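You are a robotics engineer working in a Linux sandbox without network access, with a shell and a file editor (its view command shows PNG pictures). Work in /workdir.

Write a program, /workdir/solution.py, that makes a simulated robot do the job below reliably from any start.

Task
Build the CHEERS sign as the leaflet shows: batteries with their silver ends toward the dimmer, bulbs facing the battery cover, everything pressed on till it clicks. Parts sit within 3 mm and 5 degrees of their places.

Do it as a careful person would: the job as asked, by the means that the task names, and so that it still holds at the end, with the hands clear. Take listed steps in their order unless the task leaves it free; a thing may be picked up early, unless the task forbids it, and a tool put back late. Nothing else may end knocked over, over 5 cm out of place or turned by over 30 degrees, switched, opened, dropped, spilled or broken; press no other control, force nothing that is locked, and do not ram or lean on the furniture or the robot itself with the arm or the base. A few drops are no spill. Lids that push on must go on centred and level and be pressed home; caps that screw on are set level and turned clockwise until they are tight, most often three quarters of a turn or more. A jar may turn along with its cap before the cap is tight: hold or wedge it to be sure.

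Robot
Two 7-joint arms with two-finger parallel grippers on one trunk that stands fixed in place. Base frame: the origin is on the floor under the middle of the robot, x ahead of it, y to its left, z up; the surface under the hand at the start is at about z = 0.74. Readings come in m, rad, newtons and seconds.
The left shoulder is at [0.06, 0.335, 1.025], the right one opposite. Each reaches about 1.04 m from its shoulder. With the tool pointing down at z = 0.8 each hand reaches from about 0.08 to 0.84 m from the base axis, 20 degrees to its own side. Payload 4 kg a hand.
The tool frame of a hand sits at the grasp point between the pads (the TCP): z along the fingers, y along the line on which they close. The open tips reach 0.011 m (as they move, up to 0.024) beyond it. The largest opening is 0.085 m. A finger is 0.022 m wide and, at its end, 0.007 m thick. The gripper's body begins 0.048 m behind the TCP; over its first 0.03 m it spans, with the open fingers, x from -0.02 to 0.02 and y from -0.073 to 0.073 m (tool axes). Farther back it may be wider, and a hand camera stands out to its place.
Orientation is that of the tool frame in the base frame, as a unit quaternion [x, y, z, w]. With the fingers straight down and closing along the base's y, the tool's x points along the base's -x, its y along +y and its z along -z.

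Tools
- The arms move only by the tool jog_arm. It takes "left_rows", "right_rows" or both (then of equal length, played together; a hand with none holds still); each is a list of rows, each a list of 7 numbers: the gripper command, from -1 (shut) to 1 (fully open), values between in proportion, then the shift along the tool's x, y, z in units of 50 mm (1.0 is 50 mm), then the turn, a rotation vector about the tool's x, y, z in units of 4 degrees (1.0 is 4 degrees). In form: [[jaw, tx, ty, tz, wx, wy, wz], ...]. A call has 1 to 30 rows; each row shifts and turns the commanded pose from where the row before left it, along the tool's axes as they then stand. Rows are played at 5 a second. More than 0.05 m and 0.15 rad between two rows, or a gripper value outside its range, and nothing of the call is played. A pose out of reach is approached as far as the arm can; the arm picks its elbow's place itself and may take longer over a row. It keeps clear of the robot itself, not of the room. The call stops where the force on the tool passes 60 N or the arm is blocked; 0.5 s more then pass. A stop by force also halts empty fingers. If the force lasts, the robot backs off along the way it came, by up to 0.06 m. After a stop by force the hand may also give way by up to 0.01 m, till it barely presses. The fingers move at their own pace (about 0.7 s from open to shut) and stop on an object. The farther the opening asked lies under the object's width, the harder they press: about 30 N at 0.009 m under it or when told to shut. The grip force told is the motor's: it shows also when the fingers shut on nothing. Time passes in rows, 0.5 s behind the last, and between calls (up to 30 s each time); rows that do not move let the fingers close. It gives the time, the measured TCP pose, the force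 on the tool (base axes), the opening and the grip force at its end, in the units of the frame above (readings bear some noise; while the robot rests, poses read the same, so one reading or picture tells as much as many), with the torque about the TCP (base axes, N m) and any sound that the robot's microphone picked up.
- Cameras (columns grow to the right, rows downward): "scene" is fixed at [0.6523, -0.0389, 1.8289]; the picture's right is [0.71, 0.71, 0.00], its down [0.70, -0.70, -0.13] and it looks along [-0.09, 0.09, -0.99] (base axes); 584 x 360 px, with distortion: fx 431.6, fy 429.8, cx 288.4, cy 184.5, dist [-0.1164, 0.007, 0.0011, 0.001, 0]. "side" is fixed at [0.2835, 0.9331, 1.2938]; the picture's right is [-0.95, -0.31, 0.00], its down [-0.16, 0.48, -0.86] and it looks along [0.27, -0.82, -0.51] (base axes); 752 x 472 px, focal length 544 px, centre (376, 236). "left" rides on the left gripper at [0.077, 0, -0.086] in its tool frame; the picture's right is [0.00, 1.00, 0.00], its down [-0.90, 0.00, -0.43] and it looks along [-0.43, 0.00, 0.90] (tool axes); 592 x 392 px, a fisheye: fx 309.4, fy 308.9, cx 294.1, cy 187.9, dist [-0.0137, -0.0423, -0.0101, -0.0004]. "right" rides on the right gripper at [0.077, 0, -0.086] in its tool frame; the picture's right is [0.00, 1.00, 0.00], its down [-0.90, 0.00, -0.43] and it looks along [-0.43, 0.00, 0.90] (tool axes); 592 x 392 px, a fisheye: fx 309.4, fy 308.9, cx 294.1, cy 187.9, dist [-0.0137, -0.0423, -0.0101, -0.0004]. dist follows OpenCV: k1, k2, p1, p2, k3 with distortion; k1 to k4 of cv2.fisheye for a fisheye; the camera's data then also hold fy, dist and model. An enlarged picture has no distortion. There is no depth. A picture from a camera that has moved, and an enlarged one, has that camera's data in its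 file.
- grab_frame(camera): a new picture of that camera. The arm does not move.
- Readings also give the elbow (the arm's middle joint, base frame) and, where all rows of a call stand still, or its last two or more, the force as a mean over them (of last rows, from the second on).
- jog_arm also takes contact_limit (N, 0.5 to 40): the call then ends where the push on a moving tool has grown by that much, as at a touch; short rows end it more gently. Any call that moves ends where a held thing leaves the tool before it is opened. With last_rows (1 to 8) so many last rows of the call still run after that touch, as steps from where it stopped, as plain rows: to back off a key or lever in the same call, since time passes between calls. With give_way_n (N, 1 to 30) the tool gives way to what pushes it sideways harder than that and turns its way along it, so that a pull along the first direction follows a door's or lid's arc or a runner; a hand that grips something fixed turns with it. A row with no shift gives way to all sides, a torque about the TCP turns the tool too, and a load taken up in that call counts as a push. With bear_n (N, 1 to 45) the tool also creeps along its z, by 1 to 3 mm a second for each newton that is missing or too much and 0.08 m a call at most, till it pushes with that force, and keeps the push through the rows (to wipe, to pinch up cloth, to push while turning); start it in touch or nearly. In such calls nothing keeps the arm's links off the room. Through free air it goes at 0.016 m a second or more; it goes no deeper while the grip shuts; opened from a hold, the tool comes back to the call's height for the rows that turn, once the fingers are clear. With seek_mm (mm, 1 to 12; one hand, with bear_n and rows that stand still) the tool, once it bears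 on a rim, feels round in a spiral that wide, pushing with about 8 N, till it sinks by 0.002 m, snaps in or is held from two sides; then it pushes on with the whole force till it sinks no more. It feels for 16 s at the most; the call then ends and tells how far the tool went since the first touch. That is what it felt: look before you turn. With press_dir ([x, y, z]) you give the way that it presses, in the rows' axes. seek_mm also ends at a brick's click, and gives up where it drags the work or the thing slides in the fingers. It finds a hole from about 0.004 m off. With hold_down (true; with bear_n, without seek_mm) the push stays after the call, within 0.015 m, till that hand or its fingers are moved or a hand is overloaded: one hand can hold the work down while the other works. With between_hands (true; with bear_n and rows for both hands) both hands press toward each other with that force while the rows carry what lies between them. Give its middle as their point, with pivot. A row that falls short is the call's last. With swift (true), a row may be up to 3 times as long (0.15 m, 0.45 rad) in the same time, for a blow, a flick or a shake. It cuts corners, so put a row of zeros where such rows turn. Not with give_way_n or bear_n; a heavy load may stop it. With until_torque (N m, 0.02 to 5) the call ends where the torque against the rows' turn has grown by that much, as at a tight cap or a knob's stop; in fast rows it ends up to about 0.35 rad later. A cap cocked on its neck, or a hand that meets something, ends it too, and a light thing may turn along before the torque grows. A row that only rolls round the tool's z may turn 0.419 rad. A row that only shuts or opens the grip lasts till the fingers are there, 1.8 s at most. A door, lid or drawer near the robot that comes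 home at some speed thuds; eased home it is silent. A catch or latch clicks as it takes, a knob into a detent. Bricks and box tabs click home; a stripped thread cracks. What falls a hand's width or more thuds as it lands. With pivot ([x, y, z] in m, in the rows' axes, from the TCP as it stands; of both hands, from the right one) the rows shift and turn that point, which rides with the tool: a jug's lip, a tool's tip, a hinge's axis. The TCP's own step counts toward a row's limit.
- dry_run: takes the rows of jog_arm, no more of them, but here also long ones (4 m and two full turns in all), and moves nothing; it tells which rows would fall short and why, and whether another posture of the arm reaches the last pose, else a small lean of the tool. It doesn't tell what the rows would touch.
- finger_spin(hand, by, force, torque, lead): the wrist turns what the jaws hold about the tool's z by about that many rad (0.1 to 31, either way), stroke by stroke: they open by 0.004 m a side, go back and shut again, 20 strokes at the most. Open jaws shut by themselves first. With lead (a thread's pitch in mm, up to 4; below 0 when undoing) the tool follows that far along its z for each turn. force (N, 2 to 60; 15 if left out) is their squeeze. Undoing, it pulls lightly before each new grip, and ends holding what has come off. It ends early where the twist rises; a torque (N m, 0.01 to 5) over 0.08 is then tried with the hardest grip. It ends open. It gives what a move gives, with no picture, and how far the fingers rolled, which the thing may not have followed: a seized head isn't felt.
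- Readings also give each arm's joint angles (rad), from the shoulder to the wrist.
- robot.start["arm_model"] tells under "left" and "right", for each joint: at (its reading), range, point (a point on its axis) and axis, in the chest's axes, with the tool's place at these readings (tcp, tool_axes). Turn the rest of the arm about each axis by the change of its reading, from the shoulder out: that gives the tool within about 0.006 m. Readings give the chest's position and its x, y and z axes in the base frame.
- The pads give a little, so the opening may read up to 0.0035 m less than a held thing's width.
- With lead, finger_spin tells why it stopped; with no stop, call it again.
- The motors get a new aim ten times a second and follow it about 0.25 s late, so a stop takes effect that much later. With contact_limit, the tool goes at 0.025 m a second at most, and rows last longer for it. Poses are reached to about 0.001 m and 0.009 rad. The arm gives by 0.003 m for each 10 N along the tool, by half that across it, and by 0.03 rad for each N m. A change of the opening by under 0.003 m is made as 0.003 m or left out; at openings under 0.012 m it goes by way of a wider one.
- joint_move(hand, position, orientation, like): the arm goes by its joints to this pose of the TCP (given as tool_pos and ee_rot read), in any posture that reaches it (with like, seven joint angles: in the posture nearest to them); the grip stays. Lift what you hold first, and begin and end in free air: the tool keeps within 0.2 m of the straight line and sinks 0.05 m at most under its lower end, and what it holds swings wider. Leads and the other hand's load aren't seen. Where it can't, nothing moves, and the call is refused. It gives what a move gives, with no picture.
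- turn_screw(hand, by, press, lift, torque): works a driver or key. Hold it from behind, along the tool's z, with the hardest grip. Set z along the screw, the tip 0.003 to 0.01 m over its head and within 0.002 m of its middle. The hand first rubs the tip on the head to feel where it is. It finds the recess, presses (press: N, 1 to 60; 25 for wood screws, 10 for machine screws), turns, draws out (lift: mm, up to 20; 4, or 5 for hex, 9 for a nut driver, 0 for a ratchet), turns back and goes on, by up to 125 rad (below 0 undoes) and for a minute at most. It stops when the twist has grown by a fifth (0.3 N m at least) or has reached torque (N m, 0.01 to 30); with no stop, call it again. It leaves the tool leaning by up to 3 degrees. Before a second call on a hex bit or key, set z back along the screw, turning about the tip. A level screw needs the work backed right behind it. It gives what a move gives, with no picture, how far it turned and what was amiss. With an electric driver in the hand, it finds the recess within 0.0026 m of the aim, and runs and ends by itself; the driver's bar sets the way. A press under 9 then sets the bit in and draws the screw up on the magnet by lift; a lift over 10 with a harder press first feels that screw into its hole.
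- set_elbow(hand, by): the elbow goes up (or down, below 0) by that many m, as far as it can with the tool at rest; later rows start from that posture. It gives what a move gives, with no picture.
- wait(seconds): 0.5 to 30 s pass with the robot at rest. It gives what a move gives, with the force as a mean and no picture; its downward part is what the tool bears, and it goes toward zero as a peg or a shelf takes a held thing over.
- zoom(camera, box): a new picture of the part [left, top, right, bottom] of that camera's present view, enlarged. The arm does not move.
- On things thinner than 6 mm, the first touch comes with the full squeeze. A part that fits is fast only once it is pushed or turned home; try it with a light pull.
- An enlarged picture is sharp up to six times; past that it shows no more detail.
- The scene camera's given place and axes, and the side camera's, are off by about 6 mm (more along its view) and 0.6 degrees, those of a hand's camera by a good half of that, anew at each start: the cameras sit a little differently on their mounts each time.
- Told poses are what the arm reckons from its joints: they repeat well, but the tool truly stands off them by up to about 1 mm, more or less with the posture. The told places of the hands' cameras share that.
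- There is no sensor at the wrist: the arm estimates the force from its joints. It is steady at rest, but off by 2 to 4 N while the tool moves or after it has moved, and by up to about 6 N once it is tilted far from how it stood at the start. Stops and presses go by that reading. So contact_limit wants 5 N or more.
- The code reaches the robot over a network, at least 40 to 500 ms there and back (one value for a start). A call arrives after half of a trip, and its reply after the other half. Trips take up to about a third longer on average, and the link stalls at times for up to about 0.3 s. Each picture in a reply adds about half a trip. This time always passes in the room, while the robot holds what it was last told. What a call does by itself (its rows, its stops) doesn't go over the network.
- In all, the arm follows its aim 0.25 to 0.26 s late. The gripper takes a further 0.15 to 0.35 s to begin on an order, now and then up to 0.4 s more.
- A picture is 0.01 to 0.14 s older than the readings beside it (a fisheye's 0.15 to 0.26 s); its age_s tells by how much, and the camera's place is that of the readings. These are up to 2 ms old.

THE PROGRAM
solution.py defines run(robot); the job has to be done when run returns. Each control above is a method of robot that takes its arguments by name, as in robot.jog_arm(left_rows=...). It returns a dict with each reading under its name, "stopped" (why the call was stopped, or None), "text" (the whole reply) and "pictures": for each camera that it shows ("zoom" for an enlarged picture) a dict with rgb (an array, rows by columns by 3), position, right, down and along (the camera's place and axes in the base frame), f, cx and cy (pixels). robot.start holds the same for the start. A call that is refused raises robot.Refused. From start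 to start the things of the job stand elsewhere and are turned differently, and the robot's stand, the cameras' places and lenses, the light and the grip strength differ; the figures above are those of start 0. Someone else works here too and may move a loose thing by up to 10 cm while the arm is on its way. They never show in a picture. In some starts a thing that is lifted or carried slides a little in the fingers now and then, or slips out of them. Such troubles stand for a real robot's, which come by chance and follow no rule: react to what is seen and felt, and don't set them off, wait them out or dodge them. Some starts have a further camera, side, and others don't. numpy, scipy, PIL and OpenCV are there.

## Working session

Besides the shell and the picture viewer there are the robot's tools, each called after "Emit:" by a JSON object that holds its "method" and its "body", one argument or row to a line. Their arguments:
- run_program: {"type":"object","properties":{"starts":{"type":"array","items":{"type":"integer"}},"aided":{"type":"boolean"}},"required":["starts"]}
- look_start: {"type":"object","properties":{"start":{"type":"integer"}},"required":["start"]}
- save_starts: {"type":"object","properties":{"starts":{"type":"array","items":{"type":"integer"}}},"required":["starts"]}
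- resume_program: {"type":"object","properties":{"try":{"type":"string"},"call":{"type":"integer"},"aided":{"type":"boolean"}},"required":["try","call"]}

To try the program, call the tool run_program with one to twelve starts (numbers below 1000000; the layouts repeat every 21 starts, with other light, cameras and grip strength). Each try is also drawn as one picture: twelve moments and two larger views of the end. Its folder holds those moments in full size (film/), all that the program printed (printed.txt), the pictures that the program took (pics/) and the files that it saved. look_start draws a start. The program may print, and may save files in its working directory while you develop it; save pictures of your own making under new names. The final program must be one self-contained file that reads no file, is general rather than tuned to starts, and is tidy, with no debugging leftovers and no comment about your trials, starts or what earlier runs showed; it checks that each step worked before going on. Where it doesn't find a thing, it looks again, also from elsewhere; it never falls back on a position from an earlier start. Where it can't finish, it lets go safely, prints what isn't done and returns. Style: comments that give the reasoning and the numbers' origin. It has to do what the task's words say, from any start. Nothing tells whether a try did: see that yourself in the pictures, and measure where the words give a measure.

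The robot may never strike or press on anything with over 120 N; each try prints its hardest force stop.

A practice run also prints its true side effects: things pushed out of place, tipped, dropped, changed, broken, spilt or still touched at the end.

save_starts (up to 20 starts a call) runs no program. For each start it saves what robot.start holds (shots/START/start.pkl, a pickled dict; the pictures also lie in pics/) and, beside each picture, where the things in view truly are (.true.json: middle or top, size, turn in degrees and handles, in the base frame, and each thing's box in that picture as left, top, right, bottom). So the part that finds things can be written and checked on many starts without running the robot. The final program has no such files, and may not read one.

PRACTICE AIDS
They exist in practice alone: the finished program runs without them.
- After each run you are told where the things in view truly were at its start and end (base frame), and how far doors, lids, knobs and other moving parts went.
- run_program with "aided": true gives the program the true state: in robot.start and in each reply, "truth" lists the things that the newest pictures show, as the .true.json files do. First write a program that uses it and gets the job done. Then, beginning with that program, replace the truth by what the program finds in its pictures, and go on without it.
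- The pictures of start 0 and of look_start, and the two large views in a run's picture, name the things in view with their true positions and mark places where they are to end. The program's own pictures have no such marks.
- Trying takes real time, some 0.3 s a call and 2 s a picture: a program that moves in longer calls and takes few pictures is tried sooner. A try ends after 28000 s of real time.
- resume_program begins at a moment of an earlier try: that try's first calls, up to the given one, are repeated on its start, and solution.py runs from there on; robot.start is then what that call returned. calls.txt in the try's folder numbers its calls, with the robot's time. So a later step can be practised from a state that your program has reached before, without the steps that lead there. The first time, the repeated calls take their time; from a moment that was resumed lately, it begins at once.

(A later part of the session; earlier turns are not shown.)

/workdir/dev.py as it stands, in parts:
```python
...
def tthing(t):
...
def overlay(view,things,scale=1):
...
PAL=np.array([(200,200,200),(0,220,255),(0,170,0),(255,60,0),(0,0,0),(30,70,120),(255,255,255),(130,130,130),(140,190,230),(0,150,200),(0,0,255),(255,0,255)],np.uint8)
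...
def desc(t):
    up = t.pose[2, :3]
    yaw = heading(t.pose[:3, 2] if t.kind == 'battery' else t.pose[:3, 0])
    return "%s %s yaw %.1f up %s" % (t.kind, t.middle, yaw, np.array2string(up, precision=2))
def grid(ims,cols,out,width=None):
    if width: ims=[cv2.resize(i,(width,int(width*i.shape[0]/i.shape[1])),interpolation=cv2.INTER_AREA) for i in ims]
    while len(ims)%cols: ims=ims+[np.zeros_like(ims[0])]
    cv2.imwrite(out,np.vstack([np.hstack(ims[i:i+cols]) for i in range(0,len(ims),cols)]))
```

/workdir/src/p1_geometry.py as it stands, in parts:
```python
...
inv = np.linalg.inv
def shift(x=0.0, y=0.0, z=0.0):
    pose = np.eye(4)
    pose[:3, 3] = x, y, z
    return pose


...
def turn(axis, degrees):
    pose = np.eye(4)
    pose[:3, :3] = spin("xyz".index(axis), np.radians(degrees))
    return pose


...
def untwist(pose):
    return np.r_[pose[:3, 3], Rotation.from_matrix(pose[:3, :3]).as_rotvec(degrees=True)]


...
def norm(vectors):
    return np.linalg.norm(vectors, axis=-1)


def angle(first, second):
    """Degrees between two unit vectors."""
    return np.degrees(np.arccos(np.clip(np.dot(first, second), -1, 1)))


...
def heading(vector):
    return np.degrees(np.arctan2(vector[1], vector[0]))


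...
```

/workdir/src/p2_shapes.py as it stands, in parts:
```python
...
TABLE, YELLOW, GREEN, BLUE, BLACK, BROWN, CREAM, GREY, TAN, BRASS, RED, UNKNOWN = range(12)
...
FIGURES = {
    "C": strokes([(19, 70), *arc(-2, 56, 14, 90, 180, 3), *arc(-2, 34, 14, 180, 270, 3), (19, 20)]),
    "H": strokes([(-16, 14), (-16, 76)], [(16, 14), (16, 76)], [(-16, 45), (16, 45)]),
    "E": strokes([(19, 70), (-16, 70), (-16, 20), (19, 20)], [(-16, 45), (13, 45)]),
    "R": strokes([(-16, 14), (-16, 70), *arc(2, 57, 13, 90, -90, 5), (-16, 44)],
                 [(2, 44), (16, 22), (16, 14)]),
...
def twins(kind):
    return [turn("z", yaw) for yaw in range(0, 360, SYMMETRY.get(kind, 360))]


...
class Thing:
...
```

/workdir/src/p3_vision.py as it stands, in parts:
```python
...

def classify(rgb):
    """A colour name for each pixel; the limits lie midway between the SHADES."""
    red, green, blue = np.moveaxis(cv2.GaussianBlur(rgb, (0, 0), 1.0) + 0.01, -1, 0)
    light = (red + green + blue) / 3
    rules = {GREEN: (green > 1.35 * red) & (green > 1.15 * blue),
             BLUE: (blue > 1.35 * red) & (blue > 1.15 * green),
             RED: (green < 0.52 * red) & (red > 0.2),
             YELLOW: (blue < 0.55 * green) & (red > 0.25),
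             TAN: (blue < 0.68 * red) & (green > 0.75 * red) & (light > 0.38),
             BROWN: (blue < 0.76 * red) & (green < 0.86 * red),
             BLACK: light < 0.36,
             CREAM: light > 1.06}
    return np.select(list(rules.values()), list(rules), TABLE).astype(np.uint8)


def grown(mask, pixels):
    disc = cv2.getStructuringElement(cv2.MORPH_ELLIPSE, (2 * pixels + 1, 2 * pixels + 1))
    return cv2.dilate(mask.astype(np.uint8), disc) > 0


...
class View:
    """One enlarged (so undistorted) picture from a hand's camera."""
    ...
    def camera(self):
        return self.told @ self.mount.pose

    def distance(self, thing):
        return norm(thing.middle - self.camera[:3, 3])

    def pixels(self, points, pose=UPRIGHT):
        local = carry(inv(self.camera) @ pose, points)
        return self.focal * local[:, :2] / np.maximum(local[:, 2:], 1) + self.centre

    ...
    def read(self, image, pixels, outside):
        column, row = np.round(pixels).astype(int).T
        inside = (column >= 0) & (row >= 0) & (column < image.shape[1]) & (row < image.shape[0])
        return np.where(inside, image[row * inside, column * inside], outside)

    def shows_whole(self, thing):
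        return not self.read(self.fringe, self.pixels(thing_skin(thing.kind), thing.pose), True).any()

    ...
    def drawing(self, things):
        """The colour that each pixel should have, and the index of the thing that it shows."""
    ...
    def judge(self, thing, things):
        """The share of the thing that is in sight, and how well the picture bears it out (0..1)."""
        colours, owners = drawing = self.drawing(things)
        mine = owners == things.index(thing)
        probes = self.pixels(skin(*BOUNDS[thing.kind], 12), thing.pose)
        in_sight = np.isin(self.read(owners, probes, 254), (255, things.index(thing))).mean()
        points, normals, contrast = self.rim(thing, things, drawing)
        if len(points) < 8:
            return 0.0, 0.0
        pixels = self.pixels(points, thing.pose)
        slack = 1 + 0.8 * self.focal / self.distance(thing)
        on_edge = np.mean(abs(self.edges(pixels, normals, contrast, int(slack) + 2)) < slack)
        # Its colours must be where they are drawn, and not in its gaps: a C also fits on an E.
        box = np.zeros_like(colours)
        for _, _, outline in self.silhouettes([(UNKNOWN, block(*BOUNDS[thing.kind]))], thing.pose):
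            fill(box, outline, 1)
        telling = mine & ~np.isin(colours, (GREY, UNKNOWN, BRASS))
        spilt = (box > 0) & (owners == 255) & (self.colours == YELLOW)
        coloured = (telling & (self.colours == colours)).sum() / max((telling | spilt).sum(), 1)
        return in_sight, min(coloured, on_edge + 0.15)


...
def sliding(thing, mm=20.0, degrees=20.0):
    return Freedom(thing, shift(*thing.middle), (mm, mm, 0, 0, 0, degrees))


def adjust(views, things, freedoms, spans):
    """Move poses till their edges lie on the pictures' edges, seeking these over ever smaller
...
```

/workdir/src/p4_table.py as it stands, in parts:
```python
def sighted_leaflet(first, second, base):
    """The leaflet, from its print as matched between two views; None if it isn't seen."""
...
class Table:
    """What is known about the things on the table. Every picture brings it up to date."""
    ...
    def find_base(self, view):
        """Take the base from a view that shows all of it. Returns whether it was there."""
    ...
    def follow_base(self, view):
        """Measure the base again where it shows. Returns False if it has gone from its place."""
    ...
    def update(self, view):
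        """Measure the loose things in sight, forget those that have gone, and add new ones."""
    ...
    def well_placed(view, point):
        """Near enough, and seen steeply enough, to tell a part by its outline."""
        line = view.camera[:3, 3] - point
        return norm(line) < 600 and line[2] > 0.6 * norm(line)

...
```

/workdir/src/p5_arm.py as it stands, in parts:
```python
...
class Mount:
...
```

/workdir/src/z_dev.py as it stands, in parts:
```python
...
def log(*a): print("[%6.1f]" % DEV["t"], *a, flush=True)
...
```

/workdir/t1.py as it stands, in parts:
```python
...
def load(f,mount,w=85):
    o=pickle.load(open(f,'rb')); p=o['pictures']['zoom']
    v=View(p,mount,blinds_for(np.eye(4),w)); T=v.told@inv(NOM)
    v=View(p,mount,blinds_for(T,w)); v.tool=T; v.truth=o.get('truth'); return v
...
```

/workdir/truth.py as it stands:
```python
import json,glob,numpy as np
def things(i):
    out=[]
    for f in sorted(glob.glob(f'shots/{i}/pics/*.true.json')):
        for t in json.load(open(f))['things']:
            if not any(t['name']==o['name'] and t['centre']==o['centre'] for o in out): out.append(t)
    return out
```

```bash
cd /workdir && cat >> dev.py <<'EOF'
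def load008(s,ns=range(1,17)):
    M=pickle.load(open('mounts008.pkl','rb'))[s]; mounts={k:Mount(p) for k,p in M.items()}; vs=[]
    for n in ns:
        d=pickle.load(open(f'runs/008_start{s}/v{n:03d}.pkl','rb'))
        pic=dict(d['pic']); pic['rgb']=cv2.imdecode(d['png'],cv2.IMREAD_COLOR)
        v=View(pic,mounts[d['side']],d['blinds']); v.raw=pic['rgb']; v.d=d; v.n=n; vs.append(v)
    return vs,[Thing(*t) for t in d['things']]
ST=[1,2,3,4,6,7,8,9,10,11,12]
CN='TABLE YELLOW GREEN BLUE BLACK BROWN CREAM GREY TAN BRASS RED UNKNOWN'.split()
EOF
cat > t6.py <<'EOF'
from dev import *
S={c:[] for c in range(11)}
rng=np.random.default_rng(0)
for s in ST:
    vs,things=load008(s)
    for v in vs:
        col,own=v.drawing(things); rgb=cv2.GaussianBlur(v.rgb,(0,0),1)
        for c in range(11):
            m=(col==c)
            if c==0:
                # on table only
                ys,xs=np.mgrid[:592,:592]; R=np.dstack([(xs-v.centre[0])/v.focal,(ys-v.centre[1])/v.focal,np.ones_like(xs)])@v.camera[:3,:3].T
                P=v.camera[:3,3]+R*((740-v.camera[2,3])/np.minimum(R[...,2:],-1e-3)); b=next(t for t in things if t.kind=='base').middle
                m&=(abs(P[...,0]-b[0])<230)&(abs(P[...,1]-b[1])<550)
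            m=cv2.erode(m.astype(np.uint8),np.ones((7,7)))>0
            p=rgb[m]
            if len(p): S[c].append(np.c_[p[rng.integers(0,len(p),min(len(p)//3+1,400))],np.full(min(len(p)//3+1,400),s)])
S={c:np.vstack(x) for c,x in S.items() if x}
pickle.dump(S,open('colstats.pkl','wb'))
im=np.full((700,2100,3),255,np.uint8)
for c,p in S.items():
    r,g,b=p[:,:3].T; L=(r+g+b)/3; w=r-b; l=g-(r+b)/2
    print('%-7s'%CN[c],len(p),'L',np.percentile(L,(1,10,50,90,99)),'warm',np.percentile(w,(1,10,50,90,99)),'lime',np.percentile(l,(1,10,50,90,99)))
    k=rng.integers(0,len(p),4000); colr=PAL[c] if c!=6 else (255,0,255)
    for (x,y,o) in ((w*450+250,500-l*1200,0),(w*450+250,690-L*500,700),(w/L*250+300,500-l/L*600,1400)):
        X=np.clip(x[k].astype(int),0,698)+o; Y=np.clip(y[k].astype(int),0,698)
        for dx in (0,1):
            for dy in (0,1): im[Y+dy,X+dx]=colr
cv2.imwrite('v/a.png',im)
EOF
export OMP_NUM_THREADS=1; time python t6.py
```

```text
TABLE   70400 L [0.45 0.75 0.99 1.04 1.07] warm [-0.01 -0.01  0.    0.03  0.06] lime [-0.01 -0.    0.    0.01  0.02]
YELLOW  55019 L [0.22 0.42 0.7  0.77 0.93] warm [0.17 0.36 0.73 0.84 0.9 ] lime [0.02 0.06 0.16 0.19 0.22]
GREEN   26074 L [0.15 0.29 0.44 0.51 0.73] warm [-0.15 -0.14 -0.12 -0.04  0.01] lime [0.05 0.15 0.32 0.36 0.38]
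BLUE    26554 L [0.24 0.34 0.47 0.63 0.86] warm [-0.54 -0.49 -0.41 -0.23 -0.07] lime [-0.1  -0.09 -0.08 -0.04 -0.01]
BLACK   70205 L [0.08 0.19 0.24 0.35 0.76] warm [-0.03 -0.01 -0.    0.01  0.04] lime [-0.01 -0.01 -0.    0.    0.01]
BROWN   70356 L [0.2  0.27 0.36 0.43 0.5 ] warm [0.08 0.12 0.16 0.22 0.24] lime [-0.04 -0.03 -0.03 -0.02 -0.  ]
CREAM   5696 L [0.99 1.09 1.16 1.22 1.3 ] warm [-0.05  0.02  0.05  0.06  0.07] lime [-0.01  0.    0.01  0.02  0.02]
GREY    10421 L [0.41 0.63 0.8  1.19 1.61] warm [-0.23 -0.05  0.03  0.06  0.09] lime [-0.05 -0.01  0.01  0.02  0.04]
TAN     62669 L [0.41 0.53 0.65 0.73 0.79] warm [0.2  0.32 0.38 0.42 0.45] lime [0.   0.01 0.02 0.03 0.04]
BRASS   27064 L [0.51 0.62 0.7  0.75 0.78] warm [0.39 0.47 0.53 0.58 0.6 ] lime [0.06 0.08 0.1  0.12 0.13]
real	0m7.986s
user	0m7.771s
sys	0m0.238s
```

View /workdir/v/a.png

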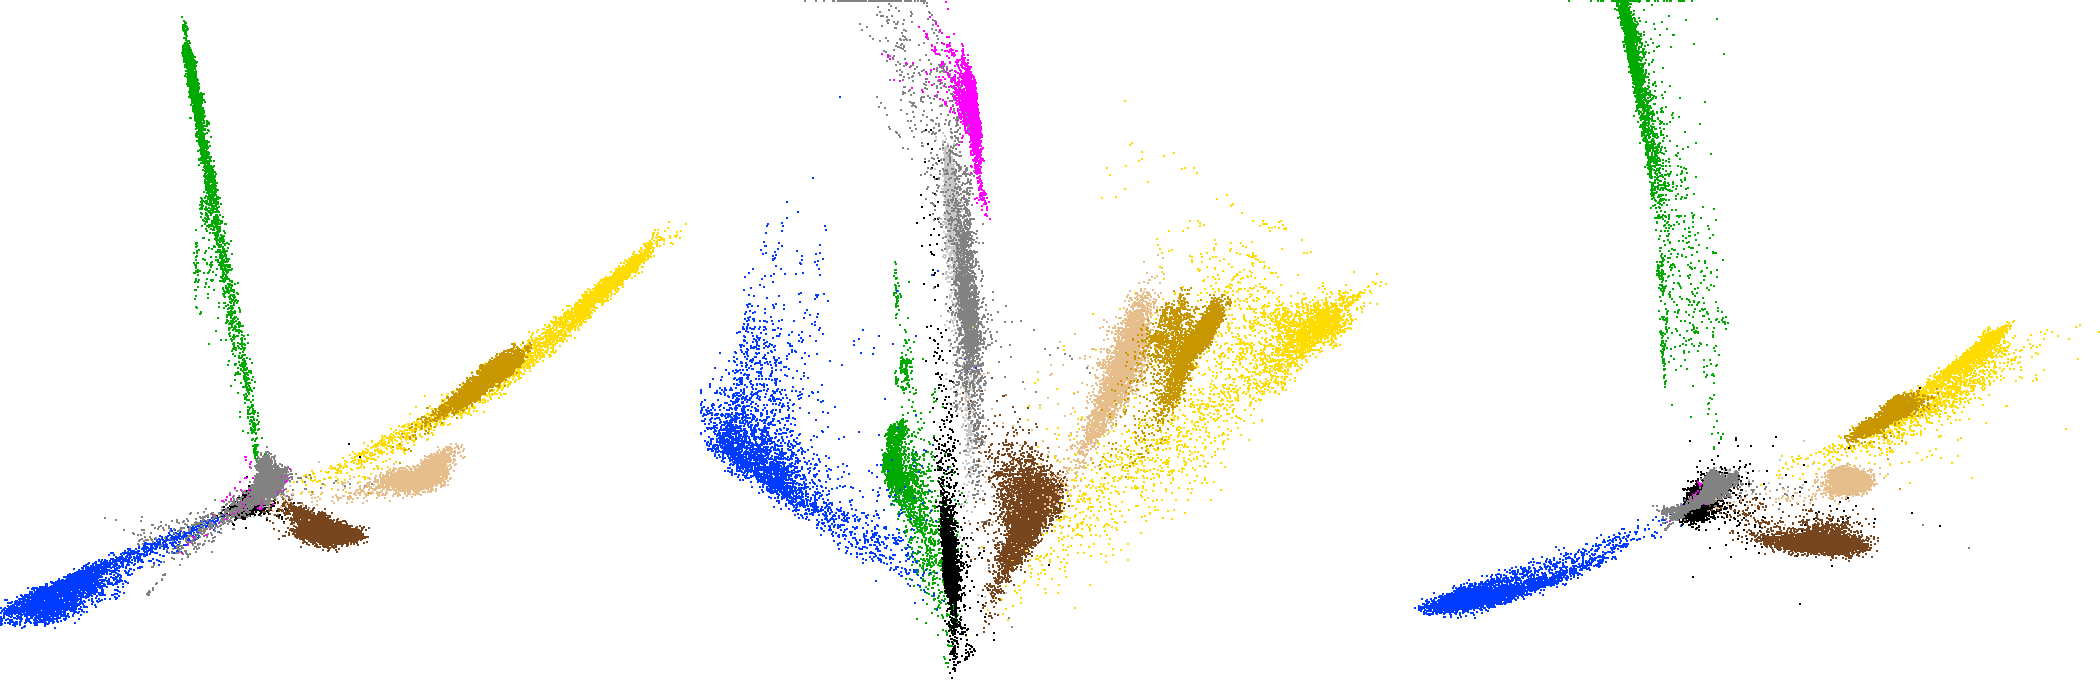

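```bash
cd /workdir && python - <<'EOF'
import re
s=open('src/p3_vision.py').read()
a=s.index('def classify'); b=s.index('def grown')
s=s[:a]+'''def classify(rgb):
    """A colour name for each pixel. Glare adds white and shadow darkens, but neither changes the
    hue: red is at -24 degrees, brown -8, tan 4, yellow 12, green 110 and blue -170."""
    red, green, blue = np.moveaxis(cv2.GaussianBlur(rgb, (0, 0), 1.0), -1, 0)
    light, warm, lime = (red + green + blue) / 3, red - blue, green - (red + blue) / 2
    hue = np.digitize(np.degrees(np.arctan2(lime, warm)), (-70, -17, -1.5, 6.5, 50, 150))
    vivid = np.array([BLUE, RED, BROWN, TAN, YELLOW, GREEN, BLUE], np.uint8)[hue]
    # Grey is deep shadow, or black with glare on it.
    neutral = np.array([BLACK, GREY, TABLE, CREAM], np.uint8)[np.digitize(light, (0.36, 0.5, 1.08))]
    return np.where(np.hypot(warm, lime) > 0.04 + 0.09 * light, vivid, neutral)


'''+s[b:]
s=s.replace('''        coloured = (telling & (self.colours == colours)).sum() / max((telling | spilt).sum(), 1)
''','''        alike = (self.colours == colours) | (self.colours == GREY) & (colours == BLACK)
        coloured = (telling & alike).sum() / max((telling | spilt).sum(), 1)
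''')
open('src/p3_vision.py','w').write(s)
EOF
cat > t7.py <<'EOF'
from dev import *
import truth
def cmp(tb,T):
    miss=[];used=set();errs=[]
    for t in T:
        if t.kind in('leaflet',): continue
        c=[x for x in tb.things if x.kind==t.kind and norm(x.middle-t.middle)<12]
        if not c: miss.append(desc(t)); continue
        x=c[0]; used.add(x)
        if t.kind=='battery': a=angle(x.pose[:3,2],t.pose[:3,2])
        else: a=min(norm(untwist(inv(x.pose@w)@t.pose)[3:]) for w in twins(t.kind))
        errs.append((norm((x.middle-t.middle)),a))
        if a>6 or errs[-1][0]>4: print('    OFF',desc(x),'true',desc(t))
    for m in miss: print('    MISS',m)
    for x in tb.things:
        if x not in used and x.kind!='leaflet': print('    FALSE',desc(x))
    print('    err max',np.max(errs,0),'mean',np.mean(errs,0))
if __name__=='__main__':
  for s in eval(sys.argv[1]):
    vs,T=load008(s); T=[tthing(t) for t in truth.things(s)]; tb=Table(); t0=time.time()
    ok=tb.find_base(vs[0]); b=next(t for t in T if t.kind=='base')
    print(s,ok,untwist(inv(b.pose)@tb.base.pose),'%.1f'%(time.time()-t0),[round(v.judge(tb.base,tb.things)[1],2) for v in vs[:8]])
    t0=time.time(); lf=sighted_leaflet(vs[8],vs[9],tb.base); tl=[t for t in T if t.kind=='leaflet']
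    print('    leaflet',lf and (lf.pose[:2,3],heading(lf.pose[:3,0])),tl and (tl[0].pose[:2,3],heading(tl[0].pose[:3,0])),'%.1f'%(time.time()-t0))
    if lf: tb.things.append(lf)
    t0=time.time()
    for v in vs[10:]:
        before=list(tb.things); tb.follow_base(v); tb.update(v)
        for t in before:
            if t not in tb.things: print('    v%d lost'%v.n,desc(t),np.round(v.judge(t,tb.things+[t]),2))
    print('    t %.1f'%(time.time()-t0)); cmp(tb,T)
EOF
export OMP_NUM_THREADS=1; time python t7.py ST
```

```text
1 True [-0.34  0.24  0.    0.    0.   -0.01] 0.2 [np.float64(0.93), np.float64(0.93), np.float64(0.97), np.float64(0.96), np.float64(0.46), np.float64(0.3), np.float64(0.23), np.float64(0.21)]
    leaflet (array([844.66,  85.69]), np.float64(-90.48092041681475)) (array([845.01, 106.68]), np.float64(-91.0)) 0.2
    t 9.2
    OFF shamrock [762.48 -46.68 750.7 ] yaw -77.8 up [ 0.   -1.   -0.03] true shamrock [761.95 -47.01 751.  ] yaw 102.0 up [ 0.    1.   -0.03]
    MISS battery [740.02 234.65 747.  ] yaw 94.0 up [-1.  0.  0.]
    MISS battery [786.25 354.75 747.  ] yaw 135.0 up [-1.  0.  0.]
    FALSE battery [794.43 343.27 747.  ] yaw -45.9 up [-1.  0.  0.]
    FALSE battery [739.5  220.56 747.  ] yaw -86.5 up [-1.  0.  0.]
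    FALSE battery [ 971.4  -417.49  747.  ] yaw 40.2 up [-1.  0.  0.]
    FALSE knob [ 986.73 -439.08  748.6 ] yaw -6.3 up [0. 0. 1.]
    err max [  3.8  179.99] mean [ 1.56 14.63]
2 True [ 0.32  0.15  0.    0.    0.   -0.13] 0.2 [np.float64(0.93), np.float64(0.91), np.float64(0.95), np.float64(0.95), np.float64(0.93), np.float64(0.92), np.float64(0.94), np.float64(0.93)]
    leaflet (array([847.49, 117.94]), np.float64(-85.9386070519125)) [] 0.1
    v16 lost knob [800.49 138.68 748.6 ] yaw 12.2 up [0. 0. 1.] [0.88 0.16]
    t 9.4
    OFF shamrock [ 571.16 -275.79  750.7 ] yaw 84.6 up [ 0.   -1.   -0.03] true shamrock [ 572.05 -276.    751.  ] yaw -95.0 up [ 0.    1.   -0.03]
    OFF shamrock [ 485.12 -158.69  750.7 ] yaw 56.9 up [ 0.   -1.   -0.03] true shamrock [ 485.04 -158.03  751.  ] yaw -123.0 up [ 0.    1.   -0.03]
    MISS battery [708.33 414.89 747.  ] yaw 161.0 up [-1.  0.  0.]
    MISS knob [801.  139.  748.6] yaw -45.0 up [0. 0. 1.]
    FALSE battery [722.24 409.58 747.  ] yaw -19.6 up [-1.  0.  0.]
    FALSE battery [ 970.35 -368.33  747.  ] yaw 39.3 up [-1.  0.  0.]
    FALSE knob [ 985.61 -388.5   748.6 ] yaw -2.0 up [0. 0. 1.]
    err max [  2.32 180.  ] mean [ 1.26 28.08]
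3 True [-0.35 -0.59  0.    0.    0.    0.12] 0.2 [np.float64(0.91), np.float64(0.92), np.float64(0.96), np.float64(0.95), np.float64(0.42), np.float64(0.39), np.float64(0.33), np.float64(0.39)]
    leaflet (array([843.32,  82.72]), np.float64(-84.06927008355642)) [] 0.1
    t 9.0
    OFF shamrock [418.34 -26.   750.7 ] yaw 152.6 up [ 0.   -1.   -0.03] true shamrock [420.02 -25.96 751.  ] yaw -28.0 up [ 0.    1.   -0.03]
    OFF H [458.35 428.78 750.64] yaw 95.8 up [ 0.   -1.   -0.03] true H [456. 429. 751.] yaw -85.0 up [ 0.    1.   -0.03]
    OFF shamrock [ 450.32 -188.65  750.7 ] yaw -80.2 up [ 0.   -1.   -0.03] true shamrock [ 450.95 -189.01  751.  ] yaw 99.0 up [ 0.    1.   -0.03]
    MISS battery [450.04  86.65 747.  ] yaw 97.0 up [-1.  0.  0.]
    FALSE battery [453.13  72.22 747.  ] yaw -83.1 up [-1.  0.  0.]
    FALSE battery [ 970.72 -416.29  747.  ] yaw 41.3 up [-1.  0.  0.]
    err max [  3.99 179.98] mean [ 2.04 39.21]
4 True [-0.63 -0.05  0.    0.    0.    0.12] 0.2 [np.float64(0.92), np.float64(0.89), np.float64(0.95), np.float64(0.96), np.float64(0.91), np.float64(0.92), np.float64(0.94), np.float64(0.94)]
    leaflet (array([891.27, 171.1 ]), np.float64(-86.43503992796494)) [] 0.1
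    v15 lost knob [442.25   0.65 748.6 ] yaw 6.1 up [0. 0. 1.] [1.   0.69]
    t 9.1
    OFF shamrock [ 667.5  -269.14  750.7 ] yaw -146.3 up [ 0.   -1.   -0.03] true shamrock [ 666.97 -268.96  751.  ] yaw 34.0 up [ 0.    1.   -0.03]
    OFF H [806.24 467.22 750.64] yaw 120.8 up [ 0.   -1.   -0.03] true H [805. 466. 751.] yaw -59.0 up [ 0.    1.   -0.03]
    OFF shamrock [723.61 -67.47 750.7 ] yaw -179.6 up [ 0.   -1.   -0.03] true shamrock [724.   -67.95 751.  ] yaw 1.0 up [ 0.    1.   -0.03]
    FALSE battery [1022.34 -365.62  747.  ] yaw 39.2 up [-1.  0.  0.]
    err max [  3.74 179.99] mean [ 1.75 36.59]
6 True [-0.6   1.32  0.    0.    0.   -0.12] 0.2 [np.float64(0.93), np.float64(0.91), np.float64(0.94), np.float64(0.95), np.float64(0.52), np.float64(0.35), np.float64(0.35), np.float64(0.31)]
    leaflet (array([823.31, 125.93]), np.float64(-91.61072953230861)) [] 0.1
    v16 lost knob [ 703.48 -158.37  748.6 ] yaw -8.0 up [0. 0. 1.] [0. 0.]
    t 10.1
    OFF shamrock [ 622.09 -334.85  750.7 ] yaw 109.4 up [ 0.   -1.   -0.03] true shamrock [ 622.05 -334.98  751.  ] yaw -70.0 up [ 0.    1.   -0.03]
    OFF shamrock [448.75 179.34 750.7 ] yaw -124.8 up [ 0.   -1.   -0.03] true shamrock [449.96 179.03 751.  ] yaw 55.0 up [ 0.    1.   -0.03]
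    MISS E [644. -37. 751.] yaw -87.0 up [ 0.    1.   -0.03]
    FALSE H [642.07 -25.45 763.07] yaw 1.7 up [-1.    0.   -0.02]
    FALSE C [645.72 -50.24 763.07] yaw -1.3 up [-1.    0.   -0.02]
    FALSE battery [ 972.4  -368.52  747.  ] yaw 47.1 up [-1.  0.  0.]
    err max [  1.98 179.99] mean [ 1.23 26.39]
7 True [ 0.3   0.75  0.    0.    0.   -0.15] 0.2 [np.float64(0.92), np.float64(0.87), np.float64(0.96), np.float64(0.96), np.float64(0.88), np.float64(0.21), np.float64(0.36), np.float64(0.33)]
    leaflet (array([897.21,  23.39]), np.float64(-87.60226521881295)) [] 0.1
    v14 lost knob [696.33 -55.43 748.6 ] yaw 3.2 up [0. 0. 1.] [1.   0.46]
    t 8.6
    OFF battery [701.3  125.12 747.  ] yaw 5.7 up [-1.  0.  0.] true battery [699.65 122.96 754.  ] yaw 6.0 up [-1.  0.  0.]
    OFF H [615.85 583.71 750.64] yaw -146.2 up [ 0.   -1.   -0.03] true H [616. 583. 751.] yaw 34.0 up [ 0.    1.   -0.03]
    MISS battery [782.72 286.22 747.  ] yaw -38.0 up [-1.  0.  0.]
    MISS battery [ 477.66 -106.08  747.  ] yaw 14.0 up [-1.  0.  0.]
    MISS shamrock [ 388.04 -129.97  751.  ] yaw -56.0 up [ 0.    1.   -0.03]
    FALSE battery [771.82 295.39 747.  ] yaw 141.5 up [-1.  0.  0.]
    FALSE battery [ 464.98 -109.71  747.  ] yaw -166.3 up [-1.  0.  0.]
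    FALSE battery [1021.44 -418.79  747.  ] yaw 42.4 up [-1.  0.  0.]
    err max [  7.51 179.99] mean [ 1.79 15.32]
8 True [ 0.94 -0.1   0.    0.    0.    0.04] 0.2 [np.float64(0.93), np.float64(0.92), np.float64(0.96), np.float64(0.96), np.float64(0.84), np.float64(0.63), np.float64(0.51), np.float64(0.43)]
    leaflet (array([828.48, 229.21]), np.float64(-89.79496988197147)) [] 0.1
    t 7.5
    OFF battery [690.18 291.57 747.  ] yaw -152.9 up [-1.  0.  0.] true battery [685.31 288.16 754.  ] yaw -153.0 up [-1.  0.  0.]
    OFF shamrock [752.88  33.14 750.7 ] yaw -65.9 up [ 0.   -1.   -0.03] true shamrock [752.95  33.98 751.  ] yaw 114.0 up [ 0.    1.   -0.03]
    MISS E [ 670. -231.  751.] yaw 62.0 up [ 0.    1.   -0.03]
    err max [  9.18 180.  ] mean [ 2.51 13.34]
9 True [ 1.12  0.79  0.    0.    0.   -0.24] 0.2 [np.float64(0.91), np.float64(0.92), np.float64(0.95), np.float64(0.95), np.float64(0.84), np.float64(0.26), np.float64(0.34), np.float64(0.37)]
    leaflet (array([859.25, 186.94]), np.float64(-88.96402722020514)) [] 0.2
    v14 lost knob [643.37  55.87 748.6 ] yaw 6.6 up [0. 0. 1.] [1.   0.23]
    v15 lost C [369.53  13.95 750.64] yaw -92.6 up [ 0.    1.   -0.03] [0. 0.]
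    v16 lost battery [824.71 237.19 747.  ] yaw 80.1 up [-1.  0.  0.] [0. 0.]
    v16 lost knob [644.89  53.55 748.6 ] yaw -10.7 up [0. 0. 1.] [1.  0.8]
    t 8.7
    OFF shamrock [ 646.61 -148.76  750.7 ] yaw -71.3 up [ 0.   -1.   -0.03] true shamrock [ 645.95 -147.02  751.  ] yaw 109.0 up [ 0.    1.   -0.03]
    MISS battery [397.34  83.1  747.  ] yaw -164.0 up [-1.  0.  0.]
    MISS R [410. 405. 751.] yaw 78.0 up [ 0.    1.   -0.03]
    FALSE battery [410.92  85.86 747.  ] yaw 15.5 up [-1.  0.  0.]
    err max [  2.21 179.99] mean [ 1.51 14.63]
10 True [ 0.28  0.9   0.    0.    0.   -0.26] 0.2 [np.float64(0.93), np.float64(0.88), np.float64(0.96), np.float64(0.96), np.float64(0.91), np.float64(0.93), np.float64(0.94), np.float64(0.83)]
    leaflet (array([906.51, 126.08]), np.float64(-90.64402164838135)) [] 0.1
    v16 lost knob [734.52 -76.   748.6 ] yaw -6.0 up [0. 0. 1.] [1.   0.74]
    t 8.8
    OFF cover [803.16  51.73 751.5 ] yaw 76.3 up [0. 0. 1.] true cover [800.  56. 751.] yaw 77.0 up [0. 0. 1.]
    MISS battery [455.65  63.01 747.  ] yaw -1.0 up [-1.  0.  0.]
    FALSE battery [441.69  63.68 747.  ] yaw 178.6 up [-1.  0.  0.]
    FALSE battery [1021.53 -369.59  747.  ] yaw 40.1 up [-1.  0.  0.]
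    err max [5.34 0.88] mean [1.51 0.45]
11 True [ 0.18  0.64  0.    0.    0.   -0.39] 0.2 [np.float64(0.93), np.float64(0.93), np.float64(0.96), np.float64(0.94), np.float64(0.9), np.float64(0.89), np.float64(0.92), np.float64(0.79)]
    leaflet (array([810.97, 239.44]), np.float64(-81.28119789197427)) (array([805.18, 248.98]), np.float64(-81.0)) 0.2
    v15 lost knob [325.21   7.33 748.6 ] yaw -2.3 up [0. 0. 1.] [1.   0.71]
    t 9.0
    OFF shamrock [ 498.6  -151.85  750.7 ] yaw -173.3 up [ 0.   -1.   -0.03] true shamrock [ 498.99 -149.95  751.  ] yaw 7.0 up [ 0.    1.   -0.03]
    OFF H [606.05 613.79 750.64] yaw 156.0 up [ 0.   -1.   -0.03] true H [604. 614. 751.] yaw -24.0 up [ 0.    1.   -0.03]
    OFF shamrock [843.75 -13.67 750.7 ] yaw 76.5 up [ 0.   -1.   -0.03] true shamrock [844.05 -12.01 751.  ] yaw -103.0 up [ 0.    1.   -0.03]
    MISS battery [419.35 303.02 747.  ] yaw -176.0 up [-1.  0.  0.]
    FALSE battery [433.51 303.92 747.  ] yaw 4.6 up [-1.  0.  0.]
    err max [  3.21 180.  ] mean [ 1.61 39.12]
12 True [-0.23  1.94  0.    0.    0.   -0.15] 0.2 [np.float64(0.93), np.float64(0.86), np.float64(0.96), np.float64(0.96), np.float64(0.78), np.float64(0.34), np.float64(0.3), np.float64(0.26)]
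    leaflet (array([880.94, 105.44]), np.float64(-80.86186976118708)) [] 0.1
    v16 lost knob [ 698.76 -243.52  748.6 ] yaw 1.4 up [0. 0. 1.] [1.   0.76]
    t 8.6
    OFF shamrock [ 535.43 -287.13  750.7 ] yaw 6.0 up [ 0.   -1.   -0.03] true shamrock [ 534.01 -286.05  751.  ] yaw -174.0 up [ 0.    1.   -0.03]
    OFF H [643.37 553.92 750.64] yaw -92.9 up [ 0.   -1.   -0.03] true H [643. 552. 751.] yaw 87.0 up [ 0.    1.   -0.03]
    OFF shamrock [428.79  43.85 750.7 ] yaw -77.4 up [ 0.   -1.   -0.03] true shamrock [428.95  42.99 751.  ] yaw 102.0 up [ 0.    1.   -0.03]
    FALSE knob [849.63 324.7  748.6 ] yaw 3.8 up [0. 0. 1.]
    FALSE battery [1023.91 -419.59  747.  ] yaw 46.2 up [-1.  0.  0.]
    err max [  3.05 180.  ] mean [ 1.77 36.29]
real	1m46.756s
user	1m47.101s
sys	0m0.462s
```

```bash
cd /workdir && cat > t8.py <<'EOF'
from dev import *
vs,T=load008(int(sys.argv[1]),range(9,17))
grid([v.raw[:,:,::-1] for v in vs],4,'v/a.png',500)
EOF
python t8.py 6
```

```text
(no output)
```

View /workdir/v/a.png

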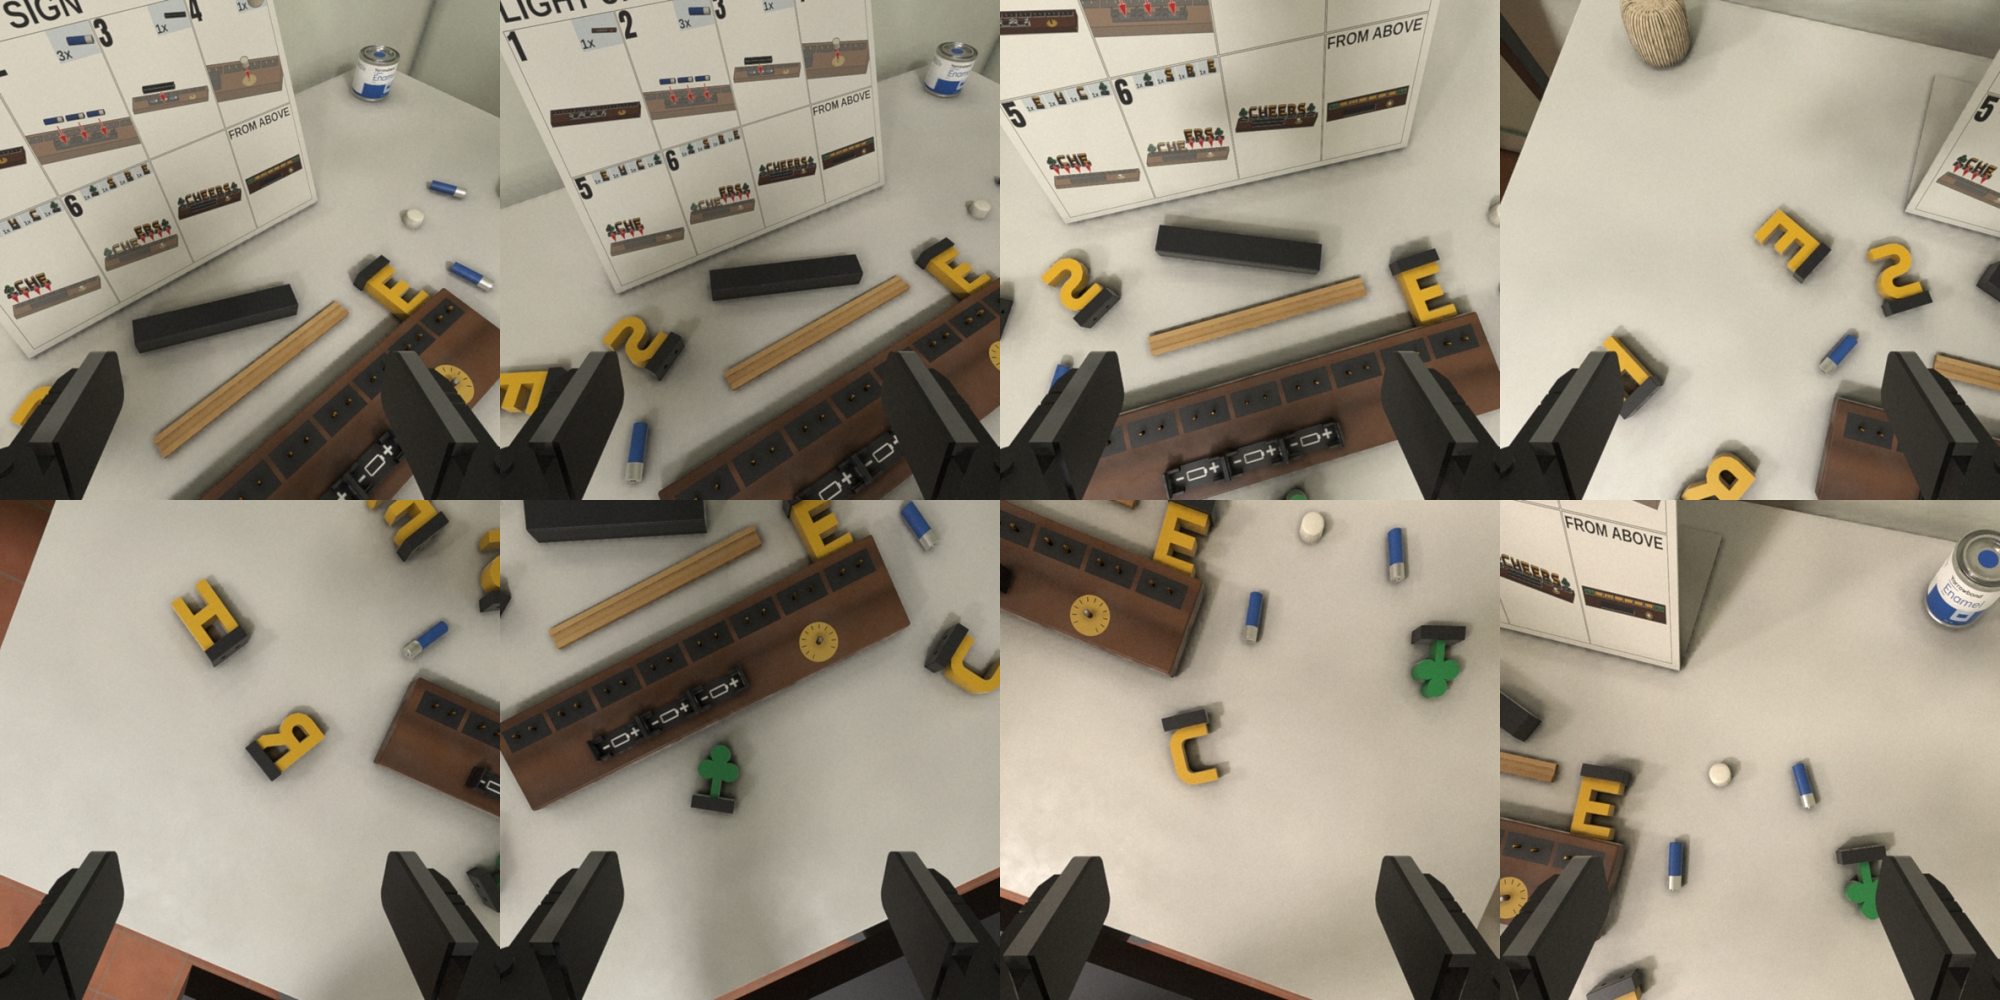

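```bash
cd /workdir && cat > t9.py <<'EOF'
from dev import *
import truth
kind=sys.argv[1]; ims=[]
for s in ST:
    vs,_=load008(s); T=[tthing(t) for t in truth.things(s)]
    for v in vs:
        for t in T:
            if t.kind==kind and Table.well_placed(v,t.middle) and v.shows_whole(t):
                p=v.pixels(t.middle)[0]; r=v.focal*36/v.distance(t); z=50/r
                a=0
                if kind=='battery':
                    d=v.pixels(t.middle+t.pose[:3,2]*10)[0]-p; a=np.arctan2(d[1],d[0])
                R=z*np.array([[np.cos(a),np.sin(a)],[-np.sin(a),np.cos(a)]])
                im=cv2.warpAffine(np.clip(v.rgb*180,0,255).astype(np.uint8),np.c_[R,np.array([50,35])-R@p],(100,70),flags=cv2.INTER_CUBIC)
                ims.append(im[:,:,::-1])
print(len(ims)); grid(ims[:19*14],19,'v/%s.png'%kind)
EOF
export OMP_NUM_THREADS=1; python t9.py battery; python t9.py knob; python -c "
import cv2,numpy as np
cv2.imwrite('v/a.png',np.vstack([cv2.imread('v/battery.png'),cv2.imread('v/knob.png')]))"
```

```text
143
54
```

View /workdir/v/a.png

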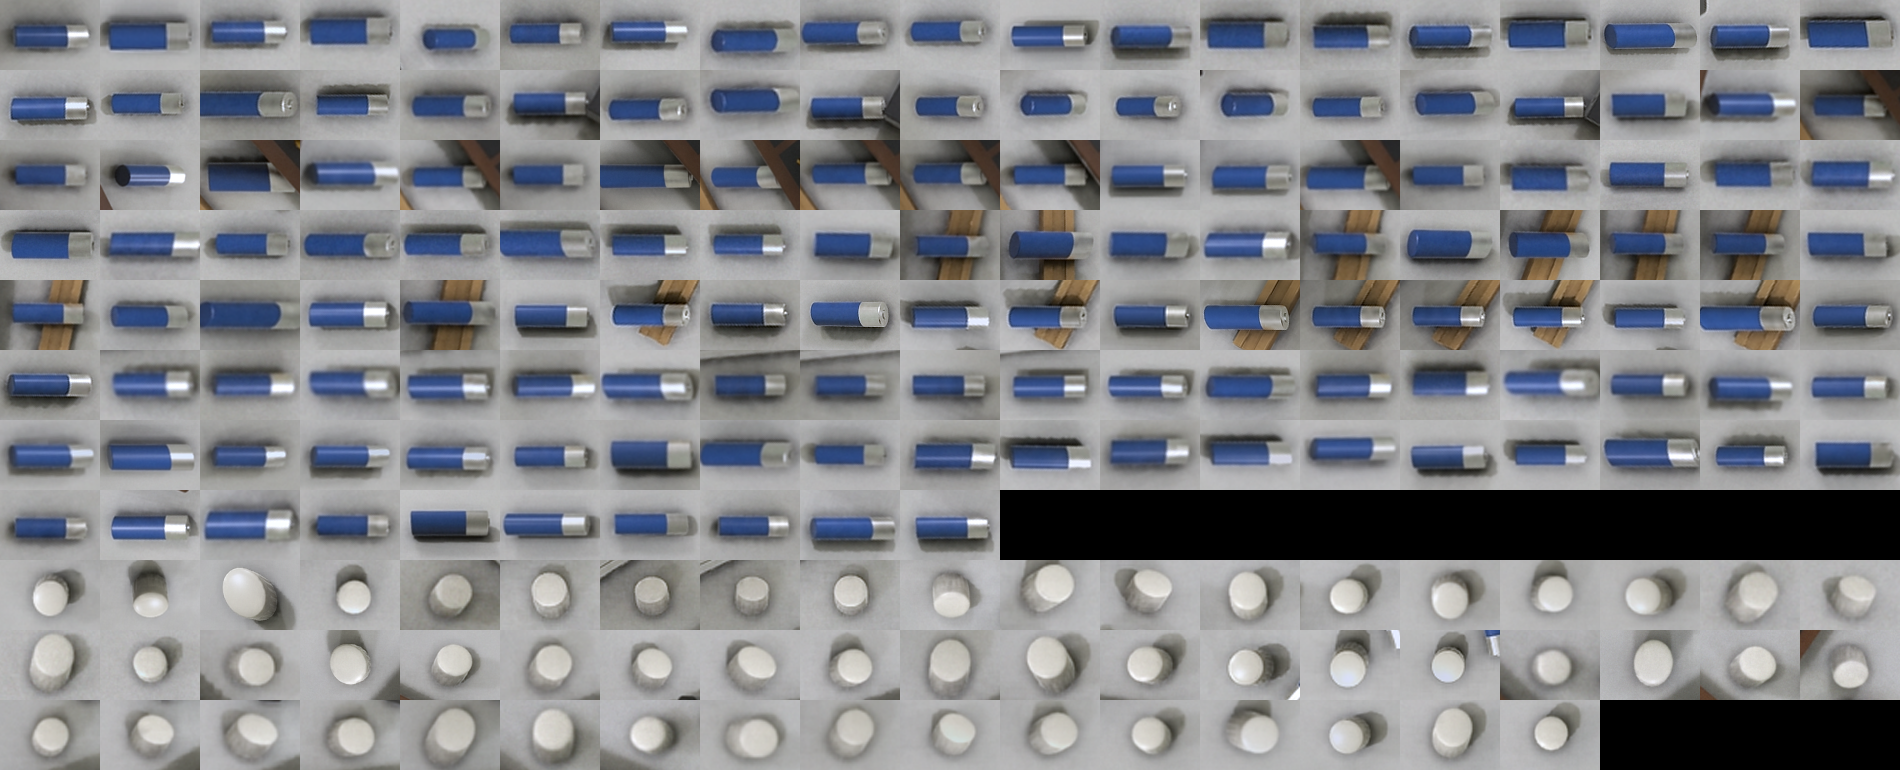

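```bash
cd /workdir && cat > t10.py <<'EOF'
from dev import *
import truth
FLIP=shift(z=-6.85)@turn('x',180)@shift(z=6.85)
def ridge(v,t,zs=np.arange(14,22.1,1)):
    ax=t.pose[:3,2]; ac=np.cross(ax,t.middle-v.camera[:3,3]); ac/=norm(ac)
    u=np.arange(-9,9.1,.5)
    P=t.pose[:3,3]+zs[:,None,None]*ax+u[None,:,None]*ac
    px=v.pixels(P.reshape(-1,3)).reshape(len(zs),len(u),2).astype(np.float32)
    L=np.median(cv2.remap(v.rgb.mean(2),px,None,cv2.INTER_LINEAR,borderMode=cv2.BORDER_REPLICATE),0)
    L=np.log(L+.03)
    lo=np.maximum(np.minimum.accumulate(L),np.minimum.accumulate(L[::-1])[::-1])
    return (L-lo)[abs(u)<5.6].max()
R=[];K=[]
for s in ST:
    vs,_=load008(s); T=[tthing(t) for t in truth.things(s)]
    for v in vs:
        for t in T:
            if t.kind in('battery','knob') and Table.well_placed(v,t.middle) and v.shows_whole(t):
                p=t.pose; adjust([v],T,[sliding(t)],(6,3,1.5,1)); j=v.judge(t,T)
                if t.kind=='battery': R.append((ridge(v,t),ridge(v,Thing('battery',t.pose@FLIP)),v.distance(t),*j,s,v.n))
                else:
                    L=cv2.GaussianBlur(v.rgb.mean(2),(0,0),1); med=cv2.medianBlur(np.clip(L*160,0,255).astype(np.uint8),81)/160
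                    m=cv2.erode((v.drawing(T)[0]==CREAM).astype(np.uint8),np.ones((3,3)))>0
                    K.append((np.percentile(L[m],20),np.median(med[m]),np.percentile((L/np.clip(med,.8,1))[m],20),v.distance(t),*j,norm(t.middle-Thing('knob',p).middle),s,v.n))
                t.pose=p
R=np.array(R); K=np.array(K)
print(R[np.argsort(R[:,0]-R[:,1])][:10]); print(R[np.argsort(-R[:,1])][:5]); print(R[np.argsort(R[:,4])][:8]); print(np.percentile(R[:,4],(5,25,50)))
print(K[np.argsort(K[:,5])][:14]); print(K[np.argsort(K[:,2])][:5])
EOF
export OMP_NUM_THREADS=1; python t10.py
```

```text
[[  0.19   0.11 322.19   0.78   0.83   4.     3.  ]
 [  0.12   0.01 485.52   1.     0.97   2.    11.  ]
 [  0.11   0.01 418.56   1.     0.97  12.    13.  ]
 [  0.11   0.   412.78   1.     0.98  10.    16.  ]
 [  0.13   0.02 464.58   1.     0.96   3.    16.  ]
 [  0.13   0.01 453.52   1.     0.99   7.    11.  ]
 [  0.14   0.   268.9    1.     0.96   6.     7.  ]
 [  0.18   0.02 433.08   1.     0.99   6.    15.  ]
 [  0.17   0.   552.21   1.     0.97   7.     1.  ]
 [  0.2    0.04 472.84   1.     0.97   6.    13.  ]]
[[  0.64   0.19 561.87   1.     0.88   4.     1.  ]
 [  0.19   0.11 322.19   0.78   0.83   4.     3.  ]
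 [  0.84   0.1  220.21   0.94   0.97   4.     6.  ]
 [  0.58   0.07 548.48   1.     0.91   4.     5.  ]
 [  0.29   0.07 284.43   0.9    0.94   7.     7.  ]]
[[  0.5    0.   296.28   1.     0.78   4.     2.  ]
 [  0.19   0.11 322.19   0.78   0.83   4.     3.  ]
 [  0.64   0.19 561.87   1.     0.88   4.     1.  ]
 [  0.29   0.   326.29   1.     0.9   12.     6.  ]
 [  0.19   0.01 311.63   0.9    0.9    7.     3.  ]
 [  0.58   0.07 548.48   1.     0.91   4.     5.  ]
 [  0.83   0.02 453.72   1.     0.92   8.    15.  ]
 [  0.81   0.   489.66   0.96   0.92   7.     1.  ]]
[0.92 0.95 0.97]
[[  0.97   0.8    1.22 459.23   1.     0.     1.85   2.     9.  ]
 [  0.99   0.83   1.18 492.73   1.     0.     1.51   2.    10.  ]
 [  0.96   0.79   1.2  540.07   1.     0.02   1.01   2.     1.  ]
 [  1.03   0.84   1.21 483.59   1.     0.23   1.86   9.    14.  ]
 [  1.05   0.97   1.08 565.1    1.     0.37   0.51  10.     5.  ]
 [  1.04   0.93   1.13 476.15   1.     0.46   2.28   7.    14.  ]
 [  1.07   1.01   1.07 590.79   1.     0.61   1.91   6.     5.  ]
 [  1.07   0.86   1.23 486.52   1.     0.64   1.63   9.     5.  ]
 [  1.08   0.96   1.11 526.22   1.     0.65   0.82   7.     1.  ]
 [  1.08   1.     1.08 482.41   1.     0.66   1.3   10.    11.  ]
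 [  1.08   0.88   1.23 487.81   1.     0.66   1.86   9.     1.  ]
 [  1.08   0.99   1.09 452.91   1.     0.69   0.99   4.    15.  ]
 [  1.09   1.01   1.09 442.02   1.     0.71   0.39  11.    15.  ]
 [  1.09   1.     1.1  480.38   1.     0.73   0.36   1.     1.  ]]
[[  1.07   1.01   1.07 590.79   1.     0.61   1.91   6.     5.  ]
 [  1.05   0.97   1.08 565.1    1.     0.37   0.51  10.     5.  ]
 [  1.08   1.     1.08 482.41   1.     0.66   1.3   10.    11.  ]
 [  1.09   1.01   1.09 456.08   1.     0.75   1.39  12.    15.  ]
 [  1.09   1.01   1.09 442.02   1.     0.71   0.39  11.    15.  ]]
```

```bash
cd /workdir && python - <<'EOF'
s=open('src/p3_vision.py').read()
s=s.replace('''    # Grey is deep shadow, or black with glare on it.
    neutral = np.array([BLACK, GREY, TABLE, CREAM], np.uint8)[np.digitize(light, (0.36, 0.5, 1.08))]
''','''    # Grey is deep shadow, or black with glare on it. Cream is 7 to 25 % lighter than the table round it.
    neutral = np.array([BLACK, GREY, TABLE], np.uint8)[np.digitize(light, (0.36, 0.5))]
    around = cv2.medianBlur(np.clip(200 * light, 0, 200).astype(np.uint8), 81) / 200
    neutral[light > 1.06 * np.maximum(around, 0.8)] = CREAM
''')
open('src/p3_vision.py','w').write(s)
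EOF
cat > t11.py <<'EOF'
from dev import *
import truth
vs,_=load008(6); tb=Table(); tb.find_base(vs[0]); tb.things.append(sighted_leaflet(vs[8],vs[9],tb.base))
ims=[]
for v in vs[10:]:
    b=list(tb.things); tb.follow_base(v); tb.update(v)
    print(v.n,[(desc(t),np.round(v.judge(t,tb.things),2)) for t in tb.things if t not in b and t.kind in FIGURES])
    if v.n in(11,14,16): ims+=[overlay(v,tb.things),PAL[v.colours]]
grid(ims,3,'v/a.png')
EOF
export OMP_NUM_THREADS=1; python t11.py
```

```text
11 [('H [642.07 -25.45 763.07] yaw 1.7 up [-1.    0.   -0.02]', array([0.94, 0.78])), ('S [745.91 335.4  750.64] yaw 121.2 up [ 0.    1.   -0.03]', array([1.  , 0.87]))]
12 [('E [753.84 458.85 750.64] yaw 152.4 up [ 0.    1.   -0.03]', array([1.  , 0.83]))]
13 [('H [568.75 602.3  750.64] yaw 149.9 up [ 0.    1.   -0.03]', array([1.  , 0.85])), ('R [483.58 474.8  750.64] yaw 62.3 up [ 0.    1.   -0.03]', array([1.  , 0.84]))]
14 [('shamrock [448.75 179.34 750.7 ] yaw -124.8 up [ 0.   -1.   -0.03]', array([1.  , 0.98]))]
15 [('C [ 442.8  -121.65  750.64] yaw -56.7 up [ 0.    1.   -0.03]', array([1.  , 0.79])), ('C [640.62 -50.19 763.07] yaw 3.1 up [-1.    0.   -0.02]', array([0.69, 0.74])), ('shamrock [ 623.19 -335.01  750.7 ] yaw 109.8 up [ 0.   -1.   -0.03]', array([1.  , 0.96]))]
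16 []
```

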